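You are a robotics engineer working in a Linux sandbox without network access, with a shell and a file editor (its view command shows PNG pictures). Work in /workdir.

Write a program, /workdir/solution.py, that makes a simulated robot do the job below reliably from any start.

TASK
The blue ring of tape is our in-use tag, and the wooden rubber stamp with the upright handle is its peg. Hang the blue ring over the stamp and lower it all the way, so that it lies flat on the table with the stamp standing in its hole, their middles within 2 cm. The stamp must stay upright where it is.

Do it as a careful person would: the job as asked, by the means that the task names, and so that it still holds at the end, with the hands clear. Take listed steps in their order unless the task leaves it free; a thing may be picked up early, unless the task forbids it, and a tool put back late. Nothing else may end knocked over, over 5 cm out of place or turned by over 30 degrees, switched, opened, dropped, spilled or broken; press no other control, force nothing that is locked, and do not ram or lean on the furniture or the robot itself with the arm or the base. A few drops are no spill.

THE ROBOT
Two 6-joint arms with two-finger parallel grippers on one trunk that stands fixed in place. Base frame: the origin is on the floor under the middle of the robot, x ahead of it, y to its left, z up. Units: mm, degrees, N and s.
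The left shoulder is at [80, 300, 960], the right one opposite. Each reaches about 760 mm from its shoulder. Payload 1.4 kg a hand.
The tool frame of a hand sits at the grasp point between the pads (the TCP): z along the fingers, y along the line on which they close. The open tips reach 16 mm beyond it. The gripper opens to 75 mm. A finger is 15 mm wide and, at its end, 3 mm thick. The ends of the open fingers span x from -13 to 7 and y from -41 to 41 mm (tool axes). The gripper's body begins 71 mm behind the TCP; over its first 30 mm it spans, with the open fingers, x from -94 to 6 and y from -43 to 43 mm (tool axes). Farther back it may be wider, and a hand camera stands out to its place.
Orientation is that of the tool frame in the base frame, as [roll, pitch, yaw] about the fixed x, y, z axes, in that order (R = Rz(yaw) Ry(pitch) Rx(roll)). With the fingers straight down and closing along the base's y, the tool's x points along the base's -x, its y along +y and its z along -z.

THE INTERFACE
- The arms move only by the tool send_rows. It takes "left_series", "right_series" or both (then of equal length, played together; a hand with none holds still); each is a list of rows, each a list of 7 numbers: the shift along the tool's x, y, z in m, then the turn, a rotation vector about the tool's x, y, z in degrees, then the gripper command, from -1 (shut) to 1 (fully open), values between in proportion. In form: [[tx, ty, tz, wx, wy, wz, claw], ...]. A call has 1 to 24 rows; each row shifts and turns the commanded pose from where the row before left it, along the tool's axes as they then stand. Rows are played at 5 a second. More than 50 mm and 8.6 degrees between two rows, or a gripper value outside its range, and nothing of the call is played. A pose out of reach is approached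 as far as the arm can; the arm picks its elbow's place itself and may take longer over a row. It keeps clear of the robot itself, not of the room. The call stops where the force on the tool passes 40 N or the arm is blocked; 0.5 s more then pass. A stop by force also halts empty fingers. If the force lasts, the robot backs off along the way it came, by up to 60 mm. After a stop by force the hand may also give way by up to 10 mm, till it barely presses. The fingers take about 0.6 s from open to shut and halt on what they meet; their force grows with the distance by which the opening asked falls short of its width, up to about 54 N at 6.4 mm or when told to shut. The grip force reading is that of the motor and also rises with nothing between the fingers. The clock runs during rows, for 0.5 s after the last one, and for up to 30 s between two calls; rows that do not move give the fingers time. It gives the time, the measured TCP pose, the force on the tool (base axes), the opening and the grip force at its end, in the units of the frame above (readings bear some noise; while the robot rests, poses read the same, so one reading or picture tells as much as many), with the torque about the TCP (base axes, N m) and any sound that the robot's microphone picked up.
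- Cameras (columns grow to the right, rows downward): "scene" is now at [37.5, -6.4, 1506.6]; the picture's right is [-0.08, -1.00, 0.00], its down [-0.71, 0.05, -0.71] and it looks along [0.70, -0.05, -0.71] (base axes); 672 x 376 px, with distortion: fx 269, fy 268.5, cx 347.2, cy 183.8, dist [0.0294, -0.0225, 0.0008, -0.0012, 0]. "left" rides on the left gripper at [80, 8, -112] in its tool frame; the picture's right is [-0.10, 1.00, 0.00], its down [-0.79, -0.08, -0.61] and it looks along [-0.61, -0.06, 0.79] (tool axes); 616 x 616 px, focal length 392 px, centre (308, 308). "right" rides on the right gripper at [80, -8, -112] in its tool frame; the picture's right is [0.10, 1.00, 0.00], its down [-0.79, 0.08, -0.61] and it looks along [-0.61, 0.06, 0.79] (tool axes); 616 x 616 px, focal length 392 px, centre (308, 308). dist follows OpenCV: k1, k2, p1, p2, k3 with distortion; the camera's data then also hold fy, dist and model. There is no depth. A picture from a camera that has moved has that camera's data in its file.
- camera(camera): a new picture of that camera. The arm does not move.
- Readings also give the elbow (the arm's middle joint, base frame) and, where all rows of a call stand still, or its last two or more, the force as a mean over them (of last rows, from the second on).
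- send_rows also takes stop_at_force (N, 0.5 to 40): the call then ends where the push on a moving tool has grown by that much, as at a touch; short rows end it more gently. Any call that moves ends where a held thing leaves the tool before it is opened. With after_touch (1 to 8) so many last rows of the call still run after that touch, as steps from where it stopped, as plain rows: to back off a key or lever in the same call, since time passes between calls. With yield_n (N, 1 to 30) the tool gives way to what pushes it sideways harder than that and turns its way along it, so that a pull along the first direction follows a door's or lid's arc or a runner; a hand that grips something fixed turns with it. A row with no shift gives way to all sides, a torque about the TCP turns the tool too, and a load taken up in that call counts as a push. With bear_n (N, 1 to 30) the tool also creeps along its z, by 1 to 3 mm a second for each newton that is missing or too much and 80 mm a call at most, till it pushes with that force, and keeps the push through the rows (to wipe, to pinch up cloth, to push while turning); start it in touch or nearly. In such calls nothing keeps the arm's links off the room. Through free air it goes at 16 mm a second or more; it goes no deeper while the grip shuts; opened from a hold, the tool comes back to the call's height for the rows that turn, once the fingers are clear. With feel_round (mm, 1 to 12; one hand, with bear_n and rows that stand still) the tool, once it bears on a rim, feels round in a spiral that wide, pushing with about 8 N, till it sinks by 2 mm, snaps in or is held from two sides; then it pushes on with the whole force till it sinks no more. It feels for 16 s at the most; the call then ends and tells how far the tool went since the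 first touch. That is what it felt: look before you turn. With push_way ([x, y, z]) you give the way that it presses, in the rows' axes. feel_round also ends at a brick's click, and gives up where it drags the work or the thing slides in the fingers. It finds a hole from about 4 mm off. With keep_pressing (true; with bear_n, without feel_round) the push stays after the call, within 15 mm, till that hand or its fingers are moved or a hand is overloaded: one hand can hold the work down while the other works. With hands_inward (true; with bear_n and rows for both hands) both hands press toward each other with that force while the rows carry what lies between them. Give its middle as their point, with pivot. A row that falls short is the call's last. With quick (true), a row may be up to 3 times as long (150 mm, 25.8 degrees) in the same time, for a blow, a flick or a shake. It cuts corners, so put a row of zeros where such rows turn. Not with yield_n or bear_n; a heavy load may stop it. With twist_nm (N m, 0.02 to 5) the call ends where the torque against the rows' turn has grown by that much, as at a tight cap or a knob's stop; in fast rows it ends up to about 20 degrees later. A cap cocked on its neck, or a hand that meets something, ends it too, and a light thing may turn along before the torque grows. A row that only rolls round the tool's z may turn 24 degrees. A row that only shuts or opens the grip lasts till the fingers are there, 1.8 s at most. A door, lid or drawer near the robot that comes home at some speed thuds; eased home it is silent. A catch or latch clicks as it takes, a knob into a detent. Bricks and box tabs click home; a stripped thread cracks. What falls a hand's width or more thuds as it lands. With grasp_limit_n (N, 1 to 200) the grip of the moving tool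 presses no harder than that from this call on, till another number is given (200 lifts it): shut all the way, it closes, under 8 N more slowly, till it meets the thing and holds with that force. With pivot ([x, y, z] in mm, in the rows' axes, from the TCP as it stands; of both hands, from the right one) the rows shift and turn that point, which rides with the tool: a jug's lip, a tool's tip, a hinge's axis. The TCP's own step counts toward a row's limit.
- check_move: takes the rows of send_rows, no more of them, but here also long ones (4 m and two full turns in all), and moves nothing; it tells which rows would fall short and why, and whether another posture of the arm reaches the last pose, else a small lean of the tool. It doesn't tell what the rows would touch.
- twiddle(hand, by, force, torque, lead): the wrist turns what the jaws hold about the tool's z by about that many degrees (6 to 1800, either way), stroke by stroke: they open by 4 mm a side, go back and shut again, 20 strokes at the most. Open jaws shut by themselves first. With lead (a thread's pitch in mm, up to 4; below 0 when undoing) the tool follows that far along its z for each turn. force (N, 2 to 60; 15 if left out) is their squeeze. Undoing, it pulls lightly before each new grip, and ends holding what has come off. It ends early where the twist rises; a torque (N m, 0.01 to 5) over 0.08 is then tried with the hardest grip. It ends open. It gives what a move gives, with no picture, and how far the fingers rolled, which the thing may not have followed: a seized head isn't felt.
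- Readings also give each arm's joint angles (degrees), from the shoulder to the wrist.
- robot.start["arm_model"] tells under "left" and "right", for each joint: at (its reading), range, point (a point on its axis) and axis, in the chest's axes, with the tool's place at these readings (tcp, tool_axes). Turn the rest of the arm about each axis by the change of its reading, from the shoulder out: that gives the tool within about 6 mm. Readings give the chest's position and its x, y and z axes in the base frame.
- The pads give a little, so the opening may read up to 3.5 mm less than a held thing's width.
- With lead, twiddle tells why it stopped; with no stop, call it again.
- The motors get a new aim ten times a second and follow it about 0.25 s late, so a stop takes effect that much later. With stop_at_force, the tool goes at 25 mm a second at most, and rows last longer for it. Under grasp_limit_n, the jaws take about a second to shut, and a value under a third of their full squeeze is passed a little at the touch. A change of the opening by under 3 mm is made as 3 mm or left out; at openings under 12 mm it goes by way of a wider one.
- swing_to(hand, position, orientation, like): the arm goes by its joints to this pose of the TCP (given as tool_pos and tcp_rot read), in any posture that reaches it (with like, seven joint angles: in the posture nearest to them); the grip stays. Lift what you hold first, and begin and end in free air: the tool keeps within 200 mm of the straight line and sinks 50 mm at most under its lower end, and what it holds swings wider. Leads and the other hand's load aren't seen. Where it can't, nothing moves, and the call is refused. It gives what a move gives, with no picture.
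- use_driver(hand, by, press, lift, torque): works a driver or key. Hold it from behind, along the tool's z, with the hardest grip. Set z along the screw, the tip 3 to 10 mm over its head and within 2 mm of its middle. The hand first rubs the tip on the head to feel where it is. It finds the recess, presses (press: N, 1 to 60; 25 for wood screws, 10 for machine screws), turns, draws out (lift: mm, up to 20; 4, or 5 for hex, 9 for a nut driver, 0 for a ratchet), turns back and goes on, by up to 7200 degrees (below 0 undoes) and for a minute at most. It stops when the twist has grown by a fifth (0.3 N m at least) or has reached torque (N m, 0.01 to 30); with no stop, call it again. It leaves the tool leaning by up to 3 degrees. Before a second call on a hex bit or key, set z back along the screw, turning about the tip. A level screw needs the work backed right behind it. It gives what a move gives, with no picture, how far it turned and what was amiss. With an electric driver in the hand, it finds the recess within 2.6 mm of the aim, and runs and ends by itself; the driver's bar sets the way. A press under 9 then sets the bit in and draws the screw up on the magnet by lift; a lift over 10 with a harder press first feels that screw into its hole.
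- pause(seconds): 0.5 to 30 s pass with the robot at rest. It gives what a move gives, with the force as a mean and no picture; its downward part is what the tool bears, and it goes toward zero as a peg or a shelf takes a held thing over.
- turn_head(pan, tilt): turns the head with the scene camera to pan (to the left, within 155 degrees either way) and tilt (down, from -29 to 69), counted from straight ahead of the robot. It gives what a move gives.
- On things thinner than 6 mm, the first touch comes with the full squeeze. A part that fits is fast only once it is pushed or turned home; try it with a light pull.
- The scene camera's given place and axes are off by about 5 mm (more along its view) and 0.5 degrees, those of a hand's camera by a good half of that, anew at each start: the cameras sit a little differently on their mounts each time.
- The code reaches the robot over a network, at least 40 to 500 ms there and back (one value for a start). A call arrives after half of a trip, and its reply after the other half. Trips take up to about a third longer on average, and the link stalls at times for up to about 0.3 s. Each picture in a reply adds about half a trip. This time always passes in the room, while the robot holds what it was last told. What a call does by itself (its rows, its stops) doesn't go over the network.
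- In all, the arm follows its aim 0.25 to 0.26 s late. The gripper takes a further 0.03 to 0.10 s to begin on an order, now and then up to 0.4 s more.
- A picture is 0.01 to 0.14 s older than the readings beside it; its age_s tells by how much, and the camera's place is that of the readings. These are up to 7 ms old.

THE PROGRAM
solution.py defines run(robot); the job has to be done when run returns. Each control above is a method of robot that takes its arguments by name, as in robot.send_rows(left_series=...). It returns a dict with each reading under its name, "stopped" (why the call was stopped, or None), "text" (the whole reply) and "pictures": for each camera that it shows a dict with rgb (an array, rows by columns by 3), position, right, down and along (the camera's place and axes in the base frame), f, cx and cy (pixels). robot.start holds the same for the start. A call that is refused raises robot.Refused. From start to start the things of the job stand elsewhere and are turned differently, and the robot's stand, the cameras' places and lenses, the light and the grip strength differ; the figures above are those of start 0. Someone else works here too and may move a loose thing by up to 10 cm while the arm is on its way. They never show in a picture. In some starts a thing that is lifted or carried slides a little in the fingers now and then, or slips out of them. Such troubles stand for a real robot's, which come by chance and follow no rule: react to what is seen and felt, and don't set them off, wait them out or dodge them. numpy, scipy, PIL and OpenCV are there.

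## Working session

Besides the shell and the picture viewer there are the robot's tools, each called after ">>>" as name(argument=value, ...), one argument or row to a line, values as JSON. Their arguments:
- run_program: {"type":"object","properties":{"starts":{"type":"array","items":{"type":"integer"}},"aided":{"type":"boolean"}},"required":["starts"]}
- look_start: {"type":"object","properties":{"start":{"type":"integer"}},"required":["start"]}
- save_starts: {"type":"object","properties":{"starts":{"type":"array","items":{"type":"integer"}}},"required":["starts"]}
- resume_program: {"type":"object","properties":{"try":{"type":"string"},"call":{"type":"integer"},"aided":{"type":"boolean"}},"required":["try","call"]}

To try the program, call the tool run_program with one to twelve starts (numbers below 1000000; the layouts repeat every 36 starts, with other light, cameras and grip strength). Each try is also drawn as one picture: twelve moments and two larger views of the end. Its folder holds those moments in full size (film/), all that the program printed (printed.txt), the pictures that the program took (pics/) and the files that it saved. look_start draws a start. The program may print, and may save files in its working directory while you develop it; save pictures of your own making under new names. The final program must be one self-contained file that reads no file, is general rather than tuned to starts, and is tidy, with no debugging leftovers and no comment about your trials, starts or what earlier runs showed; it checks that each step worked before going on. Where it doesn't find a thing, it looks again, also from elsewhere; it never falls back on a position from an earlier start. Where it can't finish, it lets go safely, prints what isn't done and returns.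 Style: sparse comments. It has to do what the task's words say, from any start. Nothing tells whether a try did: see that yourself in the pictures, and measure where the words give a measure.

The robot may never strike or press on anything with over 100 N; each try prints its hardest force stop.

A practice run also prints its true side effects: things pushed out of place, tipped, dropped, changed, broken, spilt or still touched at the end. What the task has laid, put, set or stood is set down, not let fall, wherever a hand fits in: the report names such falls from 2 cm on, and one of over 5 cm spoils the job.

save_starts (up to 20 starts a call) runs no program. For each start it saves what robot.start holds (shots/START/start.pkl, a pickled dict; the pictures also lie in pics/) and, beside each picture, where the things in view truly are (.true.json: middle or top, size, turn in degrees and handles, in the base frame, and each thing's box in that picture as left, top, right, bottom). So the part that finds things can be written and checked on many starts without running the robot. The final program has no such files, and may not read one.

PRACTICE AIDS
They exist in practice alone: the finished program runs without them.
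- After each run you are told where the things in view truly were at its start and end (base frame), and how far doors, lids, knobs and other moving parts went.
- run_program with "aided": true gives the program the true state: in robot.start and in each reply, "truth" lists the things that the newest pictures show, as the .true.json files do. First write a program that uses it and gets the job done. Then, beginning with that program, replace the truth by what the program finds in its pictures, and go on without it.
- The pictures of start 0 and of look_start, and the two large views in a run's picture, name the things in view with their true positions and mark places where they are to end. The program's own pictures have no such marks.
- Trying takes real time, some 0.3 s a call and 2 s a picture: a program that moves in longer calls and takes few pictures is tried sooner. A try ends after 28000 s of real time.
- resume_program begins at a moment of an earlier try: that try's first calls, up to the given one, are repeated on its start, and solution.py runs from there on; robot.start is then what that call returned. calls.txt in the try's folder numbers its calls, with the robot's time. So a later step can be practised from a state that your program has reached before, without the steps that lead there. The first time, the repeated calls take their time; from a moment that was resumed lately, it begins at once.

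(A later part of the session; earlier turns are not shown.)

```bash
cd /workdir/dev; cat src/3_arm.py
```

```text
# ---------------------------------------------------------------- arms

FINGER = np.array([(7, 0, 17), (7, 4, 17), (-13, 0, 12), (8, 25, -50), (8, 26, -72), (8, 0, -72), (-60, 0, -50)])
CAMERA = np.array([80.0, 0.0, -112.0])
UPPER_ARM, FOREARM = 264.0, 252.3
TRAVEL = TABLE + 128


def wall_grip(side, pitch):
    """The tool in the ring's frame, astride the wall to the left (1) or right (-1) of the hole."""
    return Pose((0, 46 * side, 22), turn((0, -pitch, 0)) @ np.diag([-1.0, 1.0, -1.0]))


class Arm:
    """Goals are poses of the ring that the grip holds, or would hold."""

    def __init__(self, robot, name):
        self.robot, self.name, self.outward = robot, name, 1 if name == "left" else -1
        self.base = np.array(robot.start["chest position"]) + (60, 300 * self.outward, 0)
        self.skew = Pose(np.zeros(3))
        self.grip = wall_grip(1, 45)
        self.held = None
        self.read(robot.start)
        self.aim, self.jaws = self.reading, self.opening

    def read(self, reply):
        axes = Rotation.from_euler("xyz", reply[self.name + "_tcp_rot"], degrees=True).as_matrix()
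        self.reading, self.opening = Pose(reply[self.name + "_tool_pos"], axes), reply[self.name + "_opening"]

    @property
    def tool(self):
        return self.reading @ self.skew

    @property
    def at(self):
        return self.tool @ self.grip.inverse()

    @property
    def aimed(self):
        return self.aim @ self.skew @ self.grip.inverse()

    @property
    def side(self):
        return np.sign(self.grip.pos[1])

    def command(self, goal, grip=None):
        return goal @ (grip or self.grip) @ self.skew.inverse()

    def slack(self, tool):
        """About how many mm a tool pose lies within the limits of elbow and wrist."""
        x, z = tool.axes[..., 0], tool.axes[..., 2]
        wrist = tool.pos - 166.6 * z - 43.5 * x - self.base
        pitch = np.arctan2((z * unit(wrist * (1, 1, 0))).sum(-1), z[..., 2]) % (2 * np.pi)
        out = np.hypot(wrist[..., 0], wrist[..., 1]) - 20 - 74 * np.sin(pitch)
        up = wrist[..., 2] - 74 * np.cos(pitch)
        span = np.hypot(out, up)
        bend = np.arccos(np.minimum((span ** 2 + FOREARM ** 2 - UPPER_ARM ** 2) / (2 * span * FOREARM), 1))
        return np.minimum(UPPER_ARM + FOREARM - span, 4 * (98 - np.degrees(pitch - np.arctan2(out, up) - bend)))

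    def leaned(self, goal):
        """The goal, tipped back as far as the arm needs to reach it."""
        axis = np.cross(unit((goal.pos - self.base) * (1, 1, 0)), UP)
        for angle in np.arange(0, 30, 0.25):
            if self.slack(self.command(goal.moved(0, angle * axis))) > 3:
                return goal.moved(0, angle * axis)
        raise Trouble("a place is out of reach")

    def send(self, steps):
        rows = [[*map(float, step), float(np.clip(self.jaws / 37.5 - 1, -1, 1))] for step in steps]
        for first in range(0, len(rows), 24):
            reply = self.robot.send_rows(**{self.name + "_series": rows[first:first + 24]}, grasp_limit_n=40)
            self.read(reply)
            halted = reply["stopped"] or ("out of reach" in reply["text"] and "a row fell short")
            if halted:
                self.aim = self.reading
            if self.held and self.opening < 10:
                self.held, halted = None, "the ring slipped out"
            if halted:
                self.aim = self.reading if first + 24 < len(rows) else self.aim
                raise Trouble(f"{self.name} arm: {halted}")

    def go(self, goal, pace=30):
        """Sends the arm to the goal on a path that turns about its base."""
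        start, goal = self.aimed, self.leaned(goal)
        swing = (bearing(goal.pos - self.base) - bearing(start.pos - self.base) + 180) % 360 - 180
        unswung = goal.swung(yawed(-swing), self.base)
        shift, rotation = unswung.pos - start.pos, twist(unswung.axes @ start.axes.T)
        length = np.linalg.norm(shift) + 9 * abs(swing)
        count = 1 + int(max(length / pace, (np.linalg.norm(rotation) + abs(swing)) / 6))
        path = [self.command(start.moved(t * shift, t * rotation).swung(yawed(t * swing), self.base))
                for t in np.linspace(0, 1, count + 1)]
        self.aim = path[-1]
        self.send([*a.inner(b.pos) / 1000, *twist(a.axes.T @ b.axes)] for a, b in zip(path, path[1:]))

    def steer(self, goal, step, within=2.0, tries=4):
        """Brings the readings to the goal in steps, against sag and friction; ends on a support."""
        start, pressed = self.at, 0.0
        shift, rotation = goal.pos - start.pos, twist(goal.axes @ start.axes.T)
        count = 1 + int(np.linalg.norm(shift) / step)
        for i in range(1, count + tries + 1):
            at, share = self.at, min(1.0, i / count)
            target = start.moved(share * shift, share * rotation)
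            self.go(self.aimed.moved(target.pos - at.pos, twist(target.axes @ at.axes.T)), pace=15)
            asked, sunk = at.pos[2] - target.pos[2], at.pos[2] - self.at.pos[2]
            pressed = pressed + asked if asked > 1 and sunk < 0.2 * asked else 0.0
            if pressed > 16 and goal.pos[2] < TABLE + 40:
                return self.go(self.aimed.moved(0.7 * pressed * UP))
            if i >= count and apart(self.at, goal) < within and abs(self.at.pos[2] - goal.pos[2]) < 1.5 + within:
                return

    def set_jaws(self, opening):
        self.jaws = opening
        self.send(np.zeros((4, 6)))

    def rise(self):
        at = self.at
        if at.pos[2] < TRAVEL - 25:
            self.go(self.aimed.moved((TRAVEL - self.aimed.pos[2]) * UP))

    def park(self):
        axes = yawed(60 * self.outward)
        goal = Pose((self.base + 340 * axes[:, 0]) * (1, 1, 0) + TRAVEL * UP, axes)
        if apart(self.aimed, goal) > 60:
            self.rise()
            self.go(goal)

    def stand_off(self, goal, back, aside, height):
        """Goes to where the hand's camera sees the goal from behind."""
        view = goal @ Pose((-back, aside, height))
        while self.slack(self.command(view)) < 15 and apart(view, goal) < 250:
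            view = view @ Pose((-10, 0, 0))
        self.go(view)

    def look(self):
        view = View(self.robot.camera(camera=self.name)["pictures"][self.name])
        view.camera = self.tool @ self.reading.inverse() @ view.camera
        for side in (-1, 1):
            view.fill(view.clear, self.tool.outer((FINGER + (0, self.opening / 2, 0)) * (1, side, 1)), 0)
        return view

    def level(self, thing):
        """Learns how the hand is tilted against its readings from a thing that stands on the table."""
        rotation = turn_between(thing.axes[:, 2], UP)
        skew = Pose(np.zeros(3), self.reading.axes.T @ rotation @ self.tool.axes)
        if np.linalg.norm(twist(skew.axes)) > 11:
            raise Trouble(f"the {thing.NAME} does not stand level")
        self.skew = skew
        return thing.swung(rotation, self.reading.pos)

    def check_hold(self, view, others=()):
        """Measures how the ring sits in the fingers, and gives the ring."""
        pivots = np.outer(np.arange(-30, 31, 6), self.tool.axes[:, 1])
        ring = measure(view, self.tool @ self.held, others, (3, 3), pivots)
        if ring is None:
            raise Trouble("the ring does not show in the fingers")
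        ring = Ring(ring.pos, turn_between(UP, ring.axes[:, 2]) @ yawed(self.tool.heading))
        self.held, self.grip = self.tool.inverse() @ ring, ring.inverse() @ self.tool
        while self.grip.outer(CAMERA)[2] < 25:
            self.grip = self.grip.swung(turn((0, 0.5, 0)), np.zeros(3))
        return ring
```

```bash
cd /workdir/dev; cat src/4_job.py; cat tail.py
```

```text
# ---------------------------------------------------------------- the job

OFF_RADIAL = np.arange(-70, 71, 5)
GRIPS = [wall_grip(side, pitch) for side in (-1, 1) for pitch in (45, 48, 51)]
HAND = np.array([(0, 27, 16), (7, 40, -25), (7, 50, -60), (0, 0, -70), (40, 0, -90), CAMERA])
INNER_FINGER = np.array([(-13, 27.3, 0), (14, 32.3, 0)])
RELAY, UNFIT = 6.0, 100.0


class Job:
    def __init__(self, robot):
        self.robot = robot
        self.arms = [Arm(robot, name) for name in ("left", "right")]
        self.ring = self.stamp = self.taken = self.roomy = None

    @property
    def holder(self):
        return next((arm for arm in self.arms if arm.held), None)

    def survey(self):
        for arm in self.arms:
            arm.park()
        for head in (None, (0, 50), (35, 42), (-35, 42), (70, 50), (-70, 50), (0, 35)):
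            if head:
                self.robot.turn_head(pan=head[0], tilt=head[1])
            overview = Overview(View(self.robot.camera(camera="scene")["pictures"]["scene"]))
            ring = None if self.holder else overview.find(Ring)
            stamp = overview.find(Stamp)
            if ring and self.stamp and not stamp and apart(ring, self.stamp) < 50:
                stamp = Stamp(ring.pos, self.stamp.axes)
            if stamp and (ring or self.holder):
                self.ring, self.stamp = ring, stamp
                taken, self.roomy = overview.chart([thing for thing in (ring, stamp) if thing])
                self.taken = cKDTree(np.vstack([taken, stamp.outer(stamp.HULL)])[:, :2])
                return
        raise Trouble(f"the {(Ring if stamp else Stamp).NAME} was not found")

    def stance(self, arm, grip, place):
        """The cost and the ring's pose of the best way to hold the ring at a place."""
        goals = Pose(place.pos, yawed(bearing(place.pos - arm.base) + OFF_RADIAL))
        tools, mirror = goals @ grip, (1, np.sign(grip.pos[1]), 1)
        slack = arm.slack(arm.command(goals.moved(15 * UP), grip))
        cost = (OFF_RADIAL / 45) ** 2 + (np.maximum(40 - slack, 0) / 13) ** 2 + UNFIT * (slack < -3)
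        hand = np.einsum("hij,pj->hpi", tools.axes, HAND * mirror) + tools.pos[:, None]
        if isinstance(place, Stamp):
            finger = np.einsum("hij,pj->hpi", place.axes.T @ goals.axes, INNER_FINGER * mirror)
            gap = (np.abs(finger[..., :2]) - BLOCK).max(-1).min(-1)
            cost += (np.maximum(11 - gap, 0) / 4) ** 2
            hand = hand[:, -1:]
        cost += ((np.maximum(32 - self.taken.query(hand[..., :2])[0], 0) / 8) ** 2).sum(1)
        cost += max(44 - grip.outer(CAMERA)[2], 0) / 8
        return cost.min(), Pose(place.pos, goals.axes[cost.argmin()])

    def plan(self, ring, hanging):
        """The cost, arm, grip and goal of the best way to take the ring."""
        plans = []
        for (arm, grip), then in hanging.items():
            cost, goal = self.stance(arm, grip, ring)
            plans.append((cost + then, arm, grip, goal))
        return min(plans, key=lambda plan: plan[0])

    def hanging_costs(self):
        return {(arm, grip): self.stance(arm, grip, self.stamp)[0] for arm in self.arms for grip in GRIPS}

    def sight(self, arm, view, guess, others=(), **search):
        thing = measure(view, guess, others, **search)
        if thing is None:
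            raise Trouble(f"the {guess.NAME} is not where it was seen")
        thing = arm.level(thing)
        if apart(thing, guess) > 50:
            raise Trouble(f"the {guess.NAME} has been moved")
        return thing

    def pick(self):
        hanging = self.hanging_costs()
        best = min(hanging.values())
        if best > UNFIT:
            raise Trouble("the stamp is out of reach")
        cost, arm, grip, goal = self.plan(self.ring, {way: min(c, best + RELAY) for way, c in hanging.items()})
        if cost > UNFIT:
            raise Trouble("the ring is out of reach")
        arm.grip, arm.jaws = grip, 47
        arm.stand_off(goal, 120, 0, TRAVEL - TABLE)
        ring = self.sight(arm, arm.look(), self.ring)
        for height, step in ((45, 60), (0, 12), (0, 12)):
            arm.steer(Pose(ring.pos + height * UP, goal.axes), step)
            ring = self.sight(arm, arm.look(), ring)
            if np.linalg.norm(arm.at.pos - ring.pos) < 4:
                break
        if np.linalg.norm(arm.at.pos - ring.pos) > 8:
            raise Trouble("the fingers did not get round the ring's wall")
        arm.set_jaws(0)
        if not 13 < arm.opening < 26:
            arm.set_jaws(47)
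            raise Trouble("the fingers did not close on the ring's wall")
        arm.held = arm.tool.inverse() @ ring
        arm.steer(arm.at.moved(30 * UP), 16, within=6)
        if arm.check_hold(arm.look()).pos[2] < ring.pos[2] + 10:
            raise Trouble("the ring did not come up")
        arm.rise()

    def let_go(self, arm):
        arm.held = None
        arm.set_jaws(arm.opening + 8)
        arm.steer(arm.at.moved(30 * UP), 11, within=5, tries=1)
        arm.steer(arm.at @ Pose((-10, 18 * arm.side, 25)), 35, within=8, tries=1)

    def set_down(self, arm):
        """Lays the ring on a free spot from which it can be taken anew."""
        hanging = self.hanging_costs()
        spots = [Ring(pos) for pos in self.roomy if 115 < apart(Pose(pos), self.stamp) < 350]
        ways = [(self.stance(arm, arm.grip, spot), self.plan(spot, hanging)[0]) for spot in spots]
        if not ways:
            raise Trouble("there is no free spot for the ring")
        (_, goal), _ = min(ways, key=lambda way: way[0][0] + way[1])
        arm.go(goal.moved((TRAVEL - TABLE) * UP))
        arm.check_hold(arm.look())
        arm.steer(goal.moved(30 * UP), 35, within=5)
        arm.steer(goal.moved(-25 * UP), 6, tries=1)
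        self.let_go(arm)

    def hang(self, arm):
        goal = self.stance(arm, arm.grip, self.stamp)[1]
        arm.stand_off(goal, 90, -105 * arm.side, TRAVEL - TABLE)
        view = arm.look()
        self.stamp = self.sight(arm, view, self.stamp, [arm.check_hold(view)], turns=np.outer((0, -25, 25, 180, 155, 205), UP), trusted=False)
        cost, goal = self.stance(arm, arm.grip, self.stamp)
        if cost > UNFIT:
            raise Trouble("the stamp is out of reach with this grip")
        seat = goal.axes @ (0, 1.5 * arm.side, 0)
        for height, step, within in ((104, 45, 8), (70, 18, 6), (46, 13, 4), (29, 7, 1.3), (11, 7, 3), (-3, 6, 6)):
            for _ in range(5):
                ring = arm.tool @ arm.held
                droop = ring.pos[2] - ring.lowest if height > 0 else 0
                target = Pose(self.stamp.pos + seat + (height + droop) * UP, goal.axes)
                arm.steer(target, step, within=0.7 * within)
                view = arm.look()
                ring = arm.check_hold(view, [self.stamp])
                if height < BLOCK_TOP:
                    if ring.lowest > self.stamp.pos[2] + height + 8:
                        raise Trouble("the ring caught on the stamp")
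                    break
                if len(visible_edges(view, self.stamp, [ring])[0]) > 40:
                    self.stamp = self.sight(arm, view, self.stamp, [ring])
                if apart(arm.at, self.stamp.moved(seat)) < within:
                    break
            else:
                raise Trouble("the ring could not be brought in line with the stamp")
        self.ring = ring
        self.let_go(arm)
        return goal

    def inspect(self, arm, goal):
        """Whether the ring lies flat round the upright stamp."""
        arm.stand_off(goal, 110, 15 * arm.side, 85)
        view = arm.look()
        ring = measure(view, self.ring, [self.stamp], spread=(6, 3))
        stamp = ring and measure(view, self.stamp.moved(ring.pos - self.ring.pos), [ring], (4, 3))
        if not stamp:
            return False
        seen = ring.inverse() @ stamp
        return np.hypot(*seen.pos[:2]) < 15 and abs(seen.pos[2]) < 6 and max(seen.tilt, ring.tilt) < 7

    def attempt(self):
        self.survey()
        if not self.holder:
            self.pick()
        arm = self.holder
        if self.stance(arm, arm.grip, self.stamp)[0] > min(self.hanging_costs().values()) + RELAY:
            self.set_down(arm)
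            return False
        return self.inspect(arm, self.hang(arm))


def run(robot):
    job = Job(robot)
    for _ in range(6):
        try:
            if job.attempt():
                for arm in job.arms:
                    arm.park()
                print("Done: the ring lies flat round the stamp.")
                return
        except Trouble as trouble:
            print(f"Trying again: {trouble}.")
    print("Not done: the ring does not lie round the stamp.")


# ================= development logging =================
import pickle, time, sys, traceback
np.set_printoptions(precision=1, suppress=True, linewidth=220)
_S = dict(n=0, truth=None, t=0)
class _Spy:
    def __init__(s, r): s.r = r; s.start = r.start; s.Refused = r.Refused; _S['truth'] = r.start.get('truth')
    def __getattr__(s, k):
        f = getattr(s.r, k)
        def call(**kw):
            rep = f(**kw)
            if rep.get('truth'): _S['truth'] = rep['truth']
            _S['t'] = rep.get('time_s', _S['t']); _S['rep'] = rep
            return rep
        return call
def _tr():
    T = _S['truth'] or []
    return ' '.join(f"[{t['name'][:4]} {t['centre']} t{t['tilt']}" + (f" y{t['yaw']}]" if 'stamp' in t['name'] else ']') for t in T if 'table' not in t['name'] and 'centre' in t)
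_send = Arm.send
def _dsend(self, steps):
    steps = list(steps)
    try: _send(self, steps)
    finally:
        a = self.at; r = _S['rep']
        print(f"   {_S['t']:6.1f} {self.name[0]} n{len(steps)} at", a.pos, f"h{a.heading:.0f} t{a.tilt:.1f} bias", self.aimed.pos - a.pos, twist(self.aimed.axes @ a.axes.T), f"sl{self.slack(self.aim):.0f} o{self.opening} F", r[self.name + '_force'], r['stopped'] or '')
Arm.send = _dsend
_measure = measure
def _dmeasure(view, guess, others=(), *a, **kw):
    t0 = time.process_time(); res = _measure(view, guess, others, *a, **kw); _S['n'] += 1
    th = res or guess
    _, uv, n, k = visible_edges(view, th, others); q = 0
    im = cv2.resize(view.rgb[..., ::-1].astype(np.uint8), None, fx=1.5, fy=1.5)
    if len(uv):
        m, w = match_edges(view, uv, n, k, 2); ok = (w > 0) & (np.linalg.norm(m - uv, axis=1) < 1); q = ok.mean()
        for p, o in zip(uv, ok): cv2.circle(im, tuple(int(v) for v in ((p + .5) * 1.5 - .5) * 16), 14, (0, 255, 0) if o else (0, 0, 255), -1, cv2.LINE_AA, 4)
    cv2.imwrite(f"m{_S['n']:02d}.jpg", im[::-1, ::-1])
    f = lambda t: (type(t).__name__, t.pos, t.axes)
    v = dict(view.__dict__); v['rgb'] = view.rgb.astype(np.float16); v['camera'] = f(view.camera)
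    pickle.dump((v, f(guess), [f(o) for o in others], a, kw), open(f"m{_S['n']:02d}.pkl", 'wb'))
    print(f" M{_S['n']} {guess.NAME}", 'NONE' if res is None else '', th.pos, f"d{th.pos - guess.pos} tilt {np.degrees(th.axes[:2, 2])} h{th.heading:.0f} q{q:.2f}/{len(uv)} {time.process_time() - t0:.1f}s", _tr())
    return res
measure = _dmeasure
def _wrap(cls, name, after=None):
    f = getattr(cls, name)
    def g(self, *a, **kw):
        print('>>', name, _S['t']); r = f(self, *a, **kw)
        if after: print('<<', name, *after(self, r))
        return r
    setattr(cls, name, g)
_wrap(Job, 'survey', lambda s, r: (s.ring and s.ring.pos, s.stamp.pos, round(s.stamp.heading), _tr()))
_wrap(Job, 'pick', lambda s, r: (s.holder.name, 'grip', s.holder.grip.pos, twist(s.holder.grip.axes @ np.diag([-1., 1, -1])), 'skew', twist(s.holder.skew.axes)))
_wrap(Job, 'hang', lambda s, r: ('skews', [twist(a.skew.axes) for a in s.arms]))
_wrap(Job, 'set_down'); _wrap(Job, 'let_go'); _wrap(Job, 'inspect', lambda s, r: (r,))
_run = run
def run(robot):
    _run(_Spy(robot))
```

```bash
cd /workdir/dev; ls ../runs; cat lg.sh; cat ../runs/008_start6/printed.txt | cut -c1-260 | head -80; head -50 ../runs/008_start6/calls.txt | cut -c1-200
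```

```text
002_start1
004_start0
005_start0
006_start0
007_start0
008_start1
008_start16
008_start21
008_start6
#!/bin/bash
# compact log: only measures and notes
sed -E 's/(\[rubb[^]]*\][^]]*\]).*/\1/' /workdir/runs/$1/printed.txt | { if [ -z "$2" ]; then grep -v '^   '; else cat; fi; } | cut -c1-200
>> survey 0
      1.9 l n6 at [ 382.7  253.8 1021.6] h-0 t35.6 bias [-1.1  0.1  6.4] [-0.3 -0.9 -0.2] sl3 o75.0 F [6.0, -0.4, 2.8] 
      7.0 l n21 at [ 230.4  594.7 1026.4] h60 t0.6 bias [-0.5 -0.2  1.6] [ 0.5 -0.4 -0.3] sl171 o75.0 F [1.5, 4.8, 3.8] 
      9.1 r n6 at [ 382.2 -347.3 1022.3] h-0 t35.7 bias [ 0.2 -0.4  5.7] [-0.5 -1.  -0. ] sl3 o75.0 F [-5.2, -0.4, -4.5] 
     13.2 r n16 at [ 231.4 -594.1 1026.4] h-59 t0.6 bias [-1.5 -0.2  1.6] [-0.5 -0.3 -0.6] sl171 o75.0 F [3.5, -3.2, 3.0] 
<< survey [640.6 -67.3 900. ] [608.4  84.  900. ] -80 [mask [649.0, -82.0, 912.0] t0] [rubb [616.0, 70.0, 939.0] t0 y-90.0]
>> pick 13.2
     23.6 r n27 at [ 519.4  -82.7 1030.3] h7 t0.6 bias [ 2.1  1.1 -2.3] [-0.4  0.4 -0.2] sl79 o47.8 F [-7.0, -4.4, -4.0] 
 M1 blue ring  [652.1 -69.  911.9] d[11.5 -1.7 11.9] tilt [-1.4 -3. ] h-1 q0.99/325 0.1s [mask [649.0, -82.0, 912.0] t0] [rubb [616.0, 70.0, 939.0] t0 y-90.0]
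     26.2 r n5 at [ 559.4  -80.6 1000.6] h7 t2.9 bias [ 4.7  0.3 -0.5] [ 0.3 -0.5  0.3] sl65 o47.8 F [-5.6, -2.2, -2.2] 
     28.1 r n5 at [606.6 -78.  977.9] h7 t0.6 bias [ 3.4 -0.7 -1.8] [ 0.1 -0.2  0.2] sl49 o47.8 F [-10.1, -3.0, -3.1] 
     29.8 r n4 at [651.5 -75.2 955.4] h7 t0.9 bias [ 0.5 -1.9 -6.2] [-0.2  0.7 -0.1] sl26 o47.8 F [4.3, 2.0, 2.0] 
     30.9 r n1 at [648.9 -76.4 952.4] h7 t0.1 bias [ 0.2 -1.9 -7.7] [-0.2  0.8 -0.2] sl27 o47.8 F [3.3, 2.0, 1.7] 
 M2 blue ring  [650.  -81.1 908.2] d[ 1.4 -4.7  2.2] tilt [-0.3  0.2] h-1 q0.99/268 0.0s [mask [649.0, -82.0, 912.0] t0] [rubb [616.0, 70.0, 939.0] t0 y-90.0] [mask [750.0, 260.0, 912.0] t0]
     32.9 r n1 at [646.6 -77.4 934.7] h7 t1.2 bias [ 2.6 -2.  -0.8] [ 0.1 -0.2 -0.3] sl32 o47.8 F [5.0, 1.4, 1.2] 
     34.2 r n1 at [649.3 -78.7 923.3] h7 t0.6 bias [ 2.5 -1.9  6.3] [ 0.2 -0.7 -0.1] sl36 o47.8 F [-4.2, -0.4, -0.8] 
     35.3 r n1 at [649.7 -79.5 917.2] h7 t0.4 bias [ 2.3 -2.1  8.5] [ 0.3 -1.1  0.1] sl40 o47.8 F [7.1, 3.0, 0.7] 
     36.4 r n1 at [649.9 -80.3 908.9] h7 t0.1 bias [ 2.1 -2.7  7.9] [ 0.2 -1.1  0.3] sl45 o47.8 F [12.1, 4.5, 1.1] 
 M3 blue ring  [649.8 -81.3 909.4] d[ 0.2 -0.4  1.1] tilt [-0.1 -0. ] h-1 q0.99/154 0.0s [mask [649.0, -82.0, 912.0] t0] [rubb [616.0, 70.0, 939.0] t0 y-90.0] [mask [750.0, 260.0, 912.0] t0]
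     39.6 r n4 at [649.1 -81.5 907.3] h7 t0.1 bias [ 2.8 -1.6  9.4] [ 0.3 -1.  -0.1] sl45 o18.0 F [6.7, 2.5, 0.1] 
     40.9 r n2 at [645.5 -82.6 914.1] h7 t1.2 bias [ 6.4 -0.4 17.7] [ 0.7 -2.1 -0.1] sl40 o18.0 F [-4.6, -1.3, -4.2] 
     42.2 r n2 at [650.5 -81.  945.2] h7 t0.3 bias [ 5.  -0.9  9.8] [ 0.5 -1.7 -0.2] sl32 o17.4 F [-7.6, -2.1, -4.5] 
     43.3 r n1 at [648.9 -81.9 935.1] h7 t0.2 bias [ 5.2 -0.5 12.1] [ 0.5 -1.8 -0.3] sl35 o17.2 F [6.0, 3.0, 0.9] 
 M4 blue ring NONE [649.6 -81.7 937.1] d[0. 0. 0.] tilt [0.1 0. ] h-1 q0.11/132 0.1s [mask [652.0, -81.0, 939.0] t5] [rubb [616.0, 70.0, 939.0] t0 y-90.0] [mask [750.0, 260.0, 912.0] t0]
Trying again: the ring does not show in the fingers.
>> survey 43.3
     45.5 r n3 at [ 652.8  -81.4 1028. ] h7 t2.9 bias [ 1.3 -0.9 -0. ] [ 0.  -0.  -0.2] sl3 o17.2 F [-9.5, -2.9, -4.2] 
     54.1 r n34 at [ 229.4 -594.4 1024.1] h-60 t0.7 bias [0.5 0.1 3.9] [-0.6 -0.3  0.4] sl190 o16.8 F [2.2, -4.9, 2.7] 
<< survey None [608.4  84.  900. ] -80 [mask [234.0, -592.0, 1028.0] t7] [rubb [616.0, 70.0, 939.0] t0 y-90.0]
>> set_down 54.1
     66.4 r n35 at [ 577.2  -43.1 1026.5] h26 t0.7 bias [2.8 3.1 1.5] [ 0.3 -0.6  0.1] sl23 o15.6 F [-12.9, -4.6, -6.8] 
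 M5 blue ring NONE [ 577.8  -42.8 1028.5] d[0. 0. 0.] tilt [0.6 0.2] h19 q0.08/131 0.1s [mask [586.0, -40.0, 1025.0] t17] [rubb [616.0, 70.0, 939.0] t0 y-90.0] [mask [750.0, 260.0, 912.0] t0]
Trying again: the ring does not show in the fingers.
>> survey 66.4
     76.0 r n35 at [ 229.3 -593.5 1024.8] h-60 t1.1 bias [ 0.6 -0.8  3.2] [-0.9 -0.7  0.1] sl190 o15.2 F [4.0, -4.5, 2.8] 
<< survey None [608.4  84.  900. ] -80 [mask [237.0, -595.0, 1016.0] t16] [rubb [616.0, 70.0, 939.0] t0 y-90.0]
>> set_down 76.0
     88.1 r n35 at [ 576.1  -42.2 1025. ] h26 t1.1 bias [3.9 2.2 3. ] [ 0.6 -1.   0.1] sl23 o15.2 F [-7.5, -2.8, -3.1] 
 M6 blue ring NONE [ 576.8  -41.9 1027.1] d[0. 0. 0.] tilt [0.9 0.5] h19 q0.13/129 0.1s [mask [586.0, -40.0, 1014.0] t8] [rubb [616.0, 70.0, 939.0] t0 y-90.0] [mask [750.0, 260.0, 912.0] t0]
Trying again: the ring does not show in the fingers.
>> survey 88.1
     97.6 r n35 at [ 227.7 -593.3 1022.1] h-60 t1.3 bias [ 2.2 -1.   5.9] [-1.1 -0.8  0.2] sl190 o15.2 F [2.2, -3.6, 1.7] 
<< survey None [608.4  84.  900. ] -80 [mask [235.0, -594.0, 1009.0] t3] [rubb [616.0, 70.0, 939.0] t0 y-90.0]
>> set_down 97.6
    105.9 r n35 at [ 475.1 -459.9 1027.4] h-21 t0.3 bias [0. 0. 0.] [0. 0. 0.] sl126 o0.0 F [1.0, -1.1, 0.5] stopped in row 16 (right hand): the held thing left the tool; the commanded pose is now the measured one
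Trying again: right arm: the ring slipped out.
>> survey 105.9
    110.0 r n16 at [ 231.4 -597.8 1029. ] h-60 t0.7 bias [-1.5  3.4 -1. ] [0.7 0.2 0.1] sl190 o0.0 F [2.4, -2.9, 1.5] 
Trying again: the blue ring was not found.
>> survey 141.1
Trying again: the blue ring was not found.
Not done: the ring does not lie round the stamp.
1 1.9 s send_rows
2 7.0 s send_rows
3 9.1 s send_rows
4 13.2 s send_rows
5 13.6 s camera
6 22.1 s send_rows
7 23.6 s send_rows
8 24.0 s camera
9 26.2 s send_rows
10 28.1 s send_rows
11 29.8 s send_rows
12 30.9 s send_rows
13 31.3 s camera
14 32.9 s send_rows
15 34.2 s send_rows
16 35.3 s send_rows
17 36.4 s send_rows
18 36.8 s camera
19 39.6 s send_rows
20 40.9 s send_rows
21 42.2 s send_rows
22 43.3 s send_rows
23 43.7 s camera
24 45.5 s send_rows
25 51.2 s send_rows
26 54.1 s send_rows
27 54.5 s camera
28 63.3 s send_rows
29 66.4 s send_rows
30 66.8 s camera
31 72.7 s send_rows
32 76.0 s send_rows
33 76.4 s camera
34 85.0 s send_rows
35 88.1 s send_rows
36 88.5 s camera
37 94.5 s send_rows
38 97.6 s send_rows
39 98.0 s camera
40 105.9 s send_rows
41 110.0 s send_rows
42 110.4 s camera
43 114.8 s turn_head
44 115.2 s camera
45 120.3 s turn_head
46 120.7 s camera
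47 125.7 s turn_head
48 126.1 s camera
49 131.2 s turn_head
50 131.6 s camera
```

```bash
cd /workdir/dev; cat replay.py t_held.py mm.py zoom.py; cat ../runs/008_start21/printed.txt | cut -c1-260 | head -120
```

```text
import sys,time,glob,pickle
exec(''.join(open(f).read() for f in sorted(glob.glob('/workdir/dev/src/[1-4]*.py'))))
np.set_printoptions(precision=1,suppress=True,linewidth=200)
def load(f):
    v,g,o,a,kw=pickle.load(open(f,'rb')); mk=lambda t:globals()[t[0]](t[1],t[2])
    view=View.__new__(View); view.__dict__.update(v); view.rgb=view.rgb.astype(np.float32); view.camera=mk(v['camera'])
    if 'spread' in kw: kw['spread']=kw['spread'][:2]
    return view,mk(g),[mk(t) for t in o],[x[:2] for x in a[:1]],kw
def quality(view,th,others):
    _,uv,n,k=visible_edges(view,th,others)
    if not len(uv): return 0,0
    m,w=match_edges(view,uv,n,k,2); ok=(w>0)&(np.linalg.norm(m-uv,axis=1)<1); return round(ok.mean(),2),len(uv)
if __name__=='__main__':
  for f in sorted(glob.glob(f'/workdir/runs/{sys.argv[1]}/m*.pkl')):
    if sys.argv[2:] and str(int(f[-6:-4])) not in sys.argv[2:]: continue
    view,g,o,a,kw=load(f); t0=time.time(); r=measure(view,g,o,*a,**kw); th=r or g
    print(f[-7:-4],g.NAME,'NONE' if r is None else '',th.pos,'d',th.pos-g.pos,np.degrees(th.axes[:2,2]),round(th.heading),quality(view,th,o),round(time.time()-t0,2))
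from replay import *
for d,ns in (('008_start6',(4,5,6)),('008_start16',(4,5)),('008_start21',(7,8,18)),('007_start0',(6,18))):
  for n in ns:
    view,g,o,a,kw=load(f'/workdir/runs/{d}/m{n:02d}.pkl'); t0=time.time()
    r=measure(view,g,o,(3,3),np.outer(np.arange(-30,31,6),view.camera.axes[:,0])); th=r or g
    print(d,n,'NONE' if r is None else '',th.pos,'d',th.pos-g.pos,np.degrees(th.axes[:2,2]),round(th.tilt,1),quality(view,th,o),round(time.time()-t0,2))
import sys,cv2,numpy as np
d=sys.argv[1]; I=[]
for n in sys.argv[2:]:
    im=cv2.imread(f'/workdir/runs/{d}/m{int(n):02d}.jpg'); im=cv2.resize(im,(640,640),interpolation=cv2.INTER_AREA); cv2.putText(im,n,(5,620),0,0.8,(0,0,255),2); I.append(im)
while len(I)%3 and len(I)>3: I.append(I[0]*0)
cv2.imwrite('/workdir/view/a.png',np.vstack([np.hstack(I[i:i+3]) for i in range(0,len(I),3)]))
from replay import *
I=[]
for n in sys.argv[2:]:
    view,g,o,a,kw=load(f'/workdir/runs/{sys.argv[1]}/m{int(n):02d}.pkl'); th=measure(view,g,o,*a,**kw) or g
    _,uv,nn,k=visible_edges(view,th,o); m,w=match_edges(view,uv,nn,k,5)
    lo=np.maximum(uv.min(0)-15,0).astype(int); hi=(uv.max(0)+15).astype(int); Z=min(900/(hi-lo)[0],620/(hi-lo)[1])
    im=cv2.resize((255*(view.rgb[lo[1]:hi[1],lo[0]:hi[0],::-1]/255)**.75).astype(np.uint8),None,fx=Z,fy=Z,interpolation=cv2.INTER_CUBIC)
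    P=lambda p:tuple(int(v) for v in ((p-lo+.5)*Z-.5)*16)
    for p,q,ww in zip(uv,m,w):
        cv2.circle(im,P(p),20,(0,255,0) if ww>0 and np.linalg.norm(p-q)<1 else (0,0,255),-1,cv2.LINE_AA,4)
        cv2.line(im,P(p),P(p+(q-p)*3),(0,255,255),1,cv2.LINE_AA,4)
    im=im[::-1,::-1]; I.append(cv2.copyMakeBorder(im,0,640-im.shape[0],0,920-im.shape[1],0))
if len(I)%2: I.append(I[0]*0)
cv2.imwrite('/workdir/view/a.png',np.vstack([np.hstack(I[i:i+2]) for i in range(0,len(I),2)]))
>> survey 0
      3.6 l n14 at [ 229.   593.9 1028. ] h60 t0.7 bias [ 1.   0.5 -0. ] [ 0.5 -0.5  0.3] sl171 o75.0 F [1.8, 3.7, 2.7] 
      5.8 r n6 at [ 382.4 -345.9 1022.1] h1 t35.6 bias [-0.3  1.7  5.9] [-0.3 -1.  -0.2] sl4 o75.0 F [-3.9, -1.3, -4.2] 
     10.2 r n17 at [ 231.  -594.9 1027.4] h-59 t0.5 bias [-1.   0.4  0.6] [-0.1 -0.5 -0.7] sl171 o75.0 F [2.1, -3.0, 1.9] 
<< survey [491.  427.8 900. ] [405.  529.2 900. ] -40 [mask [495.0, 438.0, 912.0] t0] [rubb [409.0, 539.0, 939.0] t0 y-45.0] [mask [276.0, 643.0, 912.0] t0]
>> pick 10.2
     18.1 l n19 at [ 378.9  394.3 1027.8] h16 t0.3 bias [-3.  -0.7  0.2] [-0.3  0.1  0.2] sl175 o46.7 F [0.5, 0.9, 0.7] 
 M1 blue ring  [496.  439.5 890.3] d[ 5.  11.7 -9.7] tilt [1.6 0.4] h0 q0.97/325 0.0s [mask [495.0, 438.0, 912.0] t0] [rubb [409.0, 539.0, 939.0] t0 y-45.0] [mask [276.0, 643.0, 912.0] t0]
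     20.7 l n4 at [413.5 407.7 997.2] h17 t0.5 bias [3.2 1.5 1.1] [-0.1 -0.5 -0.1] sl174 o46.7 F [-2.5, -1.3, -0.6] 
     22.7 l n5 at [458.1 425.7 968.2] h17 t0.4 bias [5.2 1.  1.4] [-0.1 -0.7 -0.3] sl161 o46.7 F [0.3, -0.2, -0.2] 
     24.6 l n4 at [501.1 439.6 939.5] h16 t0.4 bias [4.4 1.9 0.7] [ 0.2 -0.5 -0.2] sl142 o46.7 F [-3.2, -1.3, -0.2] 
 M2 blue ring  [500.8 438.6 894.5] d[ 0.5 -1.9  0.7] tilt [-0.1  0.1] h-0 q0.98/253 0.0s [mask [495.0, 438.0, 912.0] t0] [rubb [409.0, 539.0, 939.0] t0 y-45.0] [mask [276.0, 643.0, 912.0] t0] [foam [684.0, 794.0, 903.0] t0]
     26.5 l n1 at [506.2 441.1 936.4] h16 t1.3 bias [-0.8  0.3 -7.3] [-0.   0.7 -0.2] sl148 o46.7 F [0.1, -1.1, 3.3] 
     27.9 l n2 at [500.5 440.3 915.3] h16 t0.2 bias [-0.4 -0.8 -5.5] [-0.1  0.4 -0.1] sl157 o46.7 F [0.6, -0.3, 1.0] 
     29.2 l n1 at [501.3 439.2 906.2] h16 t0.1 bias [-0.9 -0.9 -5.8] [-0.1  0.3  0.2] sl163 o46.7 F [-1.1, 0.5, 2.3] 
     30.5 l n1 at [499.7 439.3 893.2] h16 t0.3 bias [ 0.1 -1.4 -4.4] [-0.2  0.6  0.2] sl169 o46.7 F [0.9, 0.0, 2.0] 
 M3 blue ring  [501.1 437.4 894.4] d[ 0.3 -1.4 -0.2] tilt [ 0. -0.] h0 q0.87/237 0.0s [mask [495.0, 438.0, 912.0] t0] [rubb [409.0, 539.0, 939.0] t0 y-45.0] [mask [276.0, 643.0, 912.0] t0] [foam [684.0, 794.0, 903.0] t0]
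     33.9 l n4 at [499.6 438.4 892.6] h16 t0.1 bias [ 0.2 -0.5 -3.9] [-0.   0.4  0.2] sl169 o19.0 F [0.4, 0.2, 1.7] 
     35.3 l n2 at [495.6 437.7 894.2] h17 t1.3 bias [4.2 0.2 9.6] [ 0.2 -1.   0.2] sl162 o19.0 F [-1.8, 0.0, -3.4] 
     37.8 l n2 at [501.5 438.7 924.2] h17 t0.1 bias [0. 0. 0.] [0. 0. 0.] sl151 o0.0 F [0.9, 0.9, -0.4] stopped in row 2 (left hand): the held thing left the tool; the commanded pose is now the measured one
Trying again: left arm: the ring slipped out.
>> survey 37.8
     39.6 l n4 at [ 501.4  438.4 1027.6] h17 t0.1 bias [0.1 0.3 0.4] [0.  0.1 0.1] sl87 o0.0 F [-4.1, -1.2, -3.1] 
     44.0 l n17 at [ 233.7  596.4 1030.9] h60 t0.5 bias [-3.7 -2.  -2.9] [-0.5  0.2  0.5] sl165 o0.0 F [4.0, 2.6, 3.5] 
<< survey [494.2 429.6 900. ] [405.  529.2 900. ] -40 [mask [499.0, 440.0, 912.0] t0] [rubb [409.0, 539.0, 939.0] t0 y-45.0] [mask [276.0, 643.0, 912.0] t0]
>> pick 44.0
     50.7 l n14 at [ 382.   395.3 1028.7] h17 t0.4 bias [-2.8 -0.  -0.7] [0.  0.4 0. ] sl168 o46.9 F [4.2, 1.7, 4.2] 
 M4 blue ring  [504.5 442.  894.2] d[10.2 12.4 -5.8] tilt [ 0.1 -0.1] h-0 q0.98/325 0.0s [mask [499.0, 440.0, 912.0] t0] [rubb [409.0, 539.0, 939.0] t0 y-45.0] [mask [276.0, 643.0, 912.0] t0]
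     53.3 l n4 at [416.9 408.5 999.3] h17 t0.2 bias [ 3.2  2.1 -1.3] [ 0.  -0.  -0.4] sl167 o46.9 F [-2.9, -1.1, -1.2] 
     55.2 l n5 at [462.8 427.5 966.9] h16 t0.4 bias [4.2 0.7 0.8] [ 0.2 -0.5 -0.1] sl156 o46.9 F [-7.1, -2.4, -2.5] 
     57.1 l n4 at [504.2 440.1 940.2] h17 t0.2 bias [ 4.6  2.3 -0.3] [ 0.  -0.6 -0.1] sl139 o46.9 F [-6.1, -2.2, -2.1] 
 M5 blue ring  [505.5 440.1 894.5] d[ 0.9 -1.5  0.4] tilt [-0.1  0.1] h-0 q0.98/260 0.0s [mask [499.0, 440.0, 912.0] t0] [rubb [409.0, 539.0, 939.0] t0 y-45.0] [mask [276.0, 643.0, 912.0] t0] [foam [684.0, 794.0, 903.0] t0]
     59.0 l n1 at [508.8 441.8 936.3] h17 t1.3 bias [ 0.3  0.6 -7.7] [-0.3  0.7 -0.1] sl145 o46.9 F [2.2, -0.3, 2.4] 
     60.5 l n2 at [504.7 440.9 916.5] h17 t0.3 bias [ 0.3 -0.1 -6.8] [-0.4  0.7 -0.2] sl152 o46.9 F [-2.4, 0.2, 2.0] 
     61.6 l n1 at [505.3 440.4 904.8] h17 t0.3 bias [ 0.1 -0.3 -5.6] [-0.4  0.5 -0.1] sl157 o46.9 F [-2.4, -1.0, 1.8] 
     62.8 l n1 at [505.3 440.5 895.7] h16 t0.3 bias [ 0.3 -0.6 -6.7] [-0.4  0.2  0. ] sl162 o46.9 F [0.1, -0.7, 3.0] 
 M6 blue ring  [505.1 439.7 894.3] d[-0.3 -0.5 -0.3] tilt [0.  0.1] h0 q0.89/239 0.0s [mask [499.0, 440.0, 912.0] t0] [rubb [409.0, 539.0, 939.0] t0 y-45.0] [mask [276.0, 643.0, 912.0] t0] [foam [684.0, 794.0, 903.0] t0]
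     66.3 l n4 at [505.3 440.3 895.6] h17 t0.2 bias [ 0.3 -0.4 -6.6] [-0.4  0.3 -0.2] sl162 o16.7 F [0.0, 0.4, 2.9] 
     67.8 l n2 at [501.6 439.9 897.5] h17 t1.4 bias [4.  0.  6.5] [-0.1 -0.9 -0.1] sl155 o16.7 F [-2.0, -0.9, -3.1] 
     69.2 l n2 at [503.2 439.5 917.4] h16 t1.6 bias [ 6.   0.9 14.7] [ 0.4 -2.3  0.1] sl144 o16.7 F [-2.8, -0.9, -4.9] 
     70.4 l n1 at [504.7 438.3 926. ] h16 t0.3 bias [ 6.6  2.9 14.3] [ 0.6 -2.5  0.4] sl144 o16.7 F [-2.4, 0.4, -4.5] 
 M7 blue ring  [511.3 440.  925. ] d[6.8 2.2 0.3] tilt [-0.   0.1] h-0 q0.79/221 0.1s [mask [505.0, 440.0, 942.0] t0] [rubb [409.0, 539.0, 939.0] t0 y-45.0] [mask [276.0, 643.0, 912.0] t0] [foam [684.0, 794.0, 903.0] t0]
     72.8 l n3 at [ 514.2  441.4 1017.2] h16 t0.6 bias [ 3.7  1.5 10.8] [ 0.5 -1.9  0.3] sl90 o16.7 F [1.1, 0.6, -3.5] 
<< pick left grip [ -6.7 -45.7  22.9] [  0.1 -44.7  -0. ] skew [-0.1 -1.6  0.1]
>> hang 72.8
     78.4 l n23 at [ 212.8  691.1 1025.8] h-16 t11.7 bias [1.2 3.8 2.2] [ 0.9 -0.8 -0.5] sl4 o16.7 F [1.7, -6.7, -4.9] 
 M8 blue ring  [ 212.6  691.4 1025.8] d[-0.2  0.2 -0.1] tilt [ -3.8 -11. ] h-16 q0.92/221 0.0s [mask [200.0, 698.0, 1039.0] t14] [rubb [409.0, 539.0, 939.0] t0 y-45.0] [mask [276.0, 643.0, 912.0] t0]
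 M9 stamp  [419.6 526.3 908.6] d[14.6 -3.   8.6] tilt [0.6 2.4] h-44 q0.94/197 0.5s [mask [200.0, 698.0, 1039.0] t14] [rubb [409.0, 539.0, 939.0] t0 y-45.0] [mask [276.0, 643.0, 912.0] t0]
     81.7 l n5 at [ 247.2  669.7 1023. ] h-17 t11.3 bias [ 1.3 -1.   6.4] [ 1.5 -0.3 -0. ] sl18 o16.7 F [-0.5, 4.9, 0.8] 
     83.7 l n5 at [ 281.1  635.8 1027.6] h-18 t9.6 bias [2.1 1.2 5.3] [ 1.3 -0.2  0.1] sl35 o16.7 F [-0.3, 6.9, 2.8] 
     85.5 l n4 at [ 316.1  610.6 1024.9] h-19 t7.0 bias [2.6 1.7 6.2] [ 1.3 -0.7 -0.1] sl47 o16.7 F [0.4, 5.9, 1.9] 
     87.2 l n4 at [ 350.3  583.5 1024.7] h-20 t4.6 bias [3.5 2.4 6.6] [ 1.3 -0.9  0.2] sl58 o16.7 F [-1.7, -1.6, -3.4] 
     89.3 l n5 at [ 384.8  555.2 1027.4] h-21 t2.8 bias [4.5 4.4 3.6] [ 0.9 -0.8  0.2] sl69 o16.7 F [-2.1, -3.1, -2.9] 
     91.3 l n5 at [ 419.6  530.1 1025.1] h-22 t0.2 bias [5.3 4.7 2.2] [ 0.7 -0.8 -0.1] sl76 o16.7 F [-2.4, -1.4, -2.4] 
 M10 blue ring  [ 419.5  530.3 1025. ] d[-0.1  0.2 -0.1] tilt [-0.  -0.1] h-22 q0.91/222 0.0s [mask [412.0, 538.0, 1040.0] t1] [rubb [409.0, 539.0, 939.0] t0 y-45.0] [mask [276.0, 643.0, 912.0] t0] [foam [684.0, 794.0, 903.0] t0]
 M11 stamp  [417.2 532.7 896.9] d[-3.7  1.  -9.1] tilt [-0.7 -0.8] h-44 q0.86/79 0.1s [mask [412.0, 538.0, 1040.0] t1] [rubb [409.0, 539.0, 939.0] t0 y-45.0] [mask [276.0, 643.0, 912.0] t0] [foam [684.0, 794.0, 903.0] t0]
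     93.4 l n1 at [ 420.4  531.6 1008.2] h-22 t1.0 bias [3.1 2.8 4. ] [ 0.9 -1.1 -0.1] sl91 o16.7 F [1.3, 3.3, 1.2] 
     94.6 l n1 at [418.5 530.  992.9] h-22 t0.9 bias [1.6 2.4 6.7] [ 1.1 -1.4 -0.2] sl106 o16.7 F [5.2, 5.7, 2.6] 
     95.8 l n1 at [415.2 528.  981.9] h-22 t0.4 bias [2.4 3.7 6.1] [ 1.2 -1.6 -0.4] sl119 o16.7 F [3.5, 4.4, 1.5] 
     97.2 l n2 at [414.4 529.5 966.6] h-23 t0.1 bias [2.9 3.3 6.6] [ 1.1 -1.6 -0.2] sl132 o16.7 F [3.3, 2.0, 2.2] 
 M12 blue ring  [414.6 529.1 966.5] d[ 0.2 -0.4 -0.1] tilt [0.1 0. ] h-23 q0.92/220 0.0s [mask [409.0, 535.0, 983.0] t0] [rubb [409.0, 539.0, 939.0] t0 y-45.0] [mask [276.0, 643.0, 912.0] t0] [foam [684.0, 794.0, 903.0] t0]
 M13 stamp  [414.1 532.9 896.5] d[-1.4  2.4  0.4] tilt [0.3 0.3] h-44 q0.96/150 0.0s [mask [409.0, 535.0, 983.0] t0] [rubb [409.0, 539.0, 939.0] t0 y-45.0] [mask [276.0, 643.0, 912.0] t0] [foam [684.0, 794.0, 903.0] t0]
     99.2 l n1 at [414.7 530.9 956.1] h-22 t0.7 bias [2.5 3.  5.5] [ 0.8 -1.2 -0.1] sl139 o16.7 F [2.7, 1.1, 0.2] 
    100.4 l n1 at [414.1 531.  948.1] h-22 t0.7 bias [2.4 3.9 0.5] [ 0.3 -0.7 -0. ] sl144 o16.7 F [0.8, -0.1, 1.7] 
    101.6 l n1 at [412.8 532.5 942.1] h-22 t0.2 bias [3.6 3.4 1.5] [ 0.4 -0.8 -0.2] sl143 o16.7 F [0.0, -2.3, -0.4] 
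 M14 blue ring  [412.5 532.9 942.3] d[-0.4  0.5  0.2] tilt [0.1 0. ] h-22 q0.92/197 0.0s [mask [407.0, 538.0, 958.0] t0] [rubb [409.0, 539.0, 939.0] t0 y-45.0] [mask [276.0, 643.0, 912.0] t0] [foam [684.0, 794.0, 903.0] t0]
 M15 stamp  [414.3 533.7 896.8] d[-0.2  0.4 -0. ] tilt [-0.4  0.3] h-44 q0.96/137 0.0s [mask [407.0, 538.0, 958.0] t0] [rubb [409.0, 539.0, 939.0] t0 y-45.0] [mask [276.0, 643.0, 912.0] t0] [foam [684.0, 794.0, 903.0] t0]
    103.5 l n1 at [412.9 533.7 940.1] h-22 t0.5 bias [ 3.2  2.6 -1.6] [ 0.2 -0.8 -0.3] sl147 o16.7 F [-0.1, -0.1, 0.3] 
    104.7 l n1 at [413.3 533.5 930.2] h-22 t0.1 bias [ 2.9  1.9 -0.1] [ 0.1 -0.7 -0.3] sl152 o16.7 F [2.6, 1.4, 1.2] 
    105.8 l n1 at [412.6 532.9 926.5] h-22 t0.1 bias [ 3.5  1.6 -0.3] [ 0.  -0.8 -0.4] sl154 o16.7 F [0.0, -0.9, 0.9] 
 M16 blue ring  [412.7 532.5 926.4] d[ 0.1 -0.4 -0.1] tilt [ 0.1 -0. ] h-22 q0.90/189 0.0s [mask [407.0, 537.0, 942.0] t0] [rubb [409.0, 539.0, 939.0] t0 y-45.0] [mask [276.0, 643.0, 912.0] t0] [foam [684.0, 794.0, 903.0] t0]
 M17 stamp  [414.3 534.  896.6] d[ 0.5 -0.  -0.2] tilt [ 0.  -0.1] h-44 q0.88/85 0.0s [mask [407.0, 537.0, 942.0] t0] [rubb [409.0, 539.0, 939.0] t0 y-45.0] [mask [276.0, 643.0, 912.0] t0] [foam [684.0, 794.0, 903.0] t0]
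    108.1 l n1 at [413.2 533.1 920. ] h-22 t0.0 bias [ 3.4  1.  -0.1] [-0.  -0.8 -0.4] sl157 o16.7 F [-2.8, -5.0, -2.2] 
    109.3 l n1 at [413.1 532.9 914.4] h-22 t0.2 bias [ 3.8  0.6 -0.7] [ 0.2 -0.9 -0.4] sl161 o16.3 F [-2.5, -3.5, 0.2] 
    110.6 l n1 at [413.6 532.2 907.5] h-22 t0.2 bias [ 3.9  1.  -0.6] [ 0.3 -1.  -0.3] sl165 o16.3 F [-0.2, 0.0, 1.5] 
 M18 blue ring  [415.5 531.5 906.5] d[ 1.9 -0.6 -1. ] tilt [-3.   1.6] h-22 q0.87/206 0.0s [mask [409.0, 538.0, 922.0] t4] [rubb [409.0, 539.0, 939.0] t0 y-45.0] [mask [276.0, 643.0, 912.0] t0] [foam [684.0, 794.0, 903.0] t0]
    112.6 l n1 at [415.5 531.2 903.5] h-22 t2.9 bias [ 3.4  1.7 -1.9] [ 0.5 -0.4 -0.2] sl165 o16.3 F [0.0, 0.6, 1.4] 
    113.8 l n1 at [414.6 531.4 898.2] h-22 t1.4 bias [ 3.1  2.6 -2.1] [ 0.5 -0.1 -0. ] sl165 o16.3 F [-1.0, -0.5, 0.4] 
    115.0 l n1 at [414.7 531.8 896.9] h-23 t0.4 bias [ 2.2  3.3 -5.5] [0.2 0.3 0.2] sl164 o16.3 F [-3.7, -1.9, 1.7] 
 M19 blue ring  [414.6 532.  896.9] d[-0.1  0.3 -0. ] tilt [-0.3 -0.2] h-23 q0.93/208 0.0s [mask [408.0, 538.0, 913.0] t1] [rubb [409.0, 539.0, 939.0] t0 y-45.0] [mask [276.0, 643.0, 912.0] t0] [foam [684.0, 794.0, 903.0] t0]
>> let_go 115.0
    117.6 l n4 at [414.7 531.9 897. ] h-23 t0.4 bias [ 2.1  3.4 -5.6] [0.2 0.3 0.2] sl164 o24.3 F [-2.3, -1.5, 0.7] 
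    118.8 l n1 at [416.3 533.1 902.7] h-23 t0.5 bias [ 0.5  2.3 -1.3] [0.2 0.3 0.2] sl158 o24.3 F [-3.2, -3.1, -2.2] 
    120.0 l n1 at [413.5 531.8 909.6] h-22 t0.6 bias [1.7 2.4 6. ] [ 0.8 -0.4  0.1] sl152 o24.3 F [-0.3, 1.2, -3.8] 
    121.4 l n2 at [415.  533.9 926.7] h-22 t0.5 bias [1.5 0.5 6.3] [ 0.7 -0.4 -0.2] sl145 o24.3 F [0.9, -1.3, -2.5] 
    123.0 l n3 at [400.2 520.5 953.6] h-22 t0.8 bias [-0.   0.8  4.2] [ 0.5 -0.1 -0.2] sl132 o24.3 F [1.5, 1.8, -1.1] 
<< hang skews [array([-1.4, -0.9,  1.4]), array([0., 0., 0.])]
>> inspect 123.0
    125.2 l n6 at [311.6 559.6 987. ] h-22 t0.5 bias [1.9 0.  4. ] [ 0.2 -0.5 -0.3] sl43 o24.3 F [1.4, 0.0, -1.9] 
 M20 blue ring  [416.  531.2 897.8] d[ 1.4 -0.9  0.9] tilt [0.1 0.4] h-23 q0.98/303 0.0s [mask [409.0, 538.0, 912.0] t0] [rubb [409.0, 539.0, 939.0] t0 y-45.0] [mask [276.0, 643.0, 912.0] t0]
 M21 stamp  [416.3 531.8 897.8] d[ 0.6 -1.3  0.4] tilt [-0.1  0.4] h-45 q0.97/168 0.0s [mask [409.0, 538.0, 912.0] t0] [rubb [409.0, 539.0, 939.0] t0 y-45.0] [mask [276.0, 643.0, 912.0] t0]
<< inspect True
    127.4 l n2 at [ 311.5  559.  1027.4] h-22 t0.3 bias [2.  0.6 0.6] [-0.3 -0.2 -0.3] sl9 o24.3 F [-0.5, -4.3, -3.3] 
    131.2 l n14 at [ 227.7  591.1 1027.4] h59 t0.5 bias [2.3 3.3 0.6] [ 0.4 -0.2  0.5] sl150 o24.3 F [-1.9, -0.6, -1.9] 
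Done: the ring lies flat round the stamp.
```

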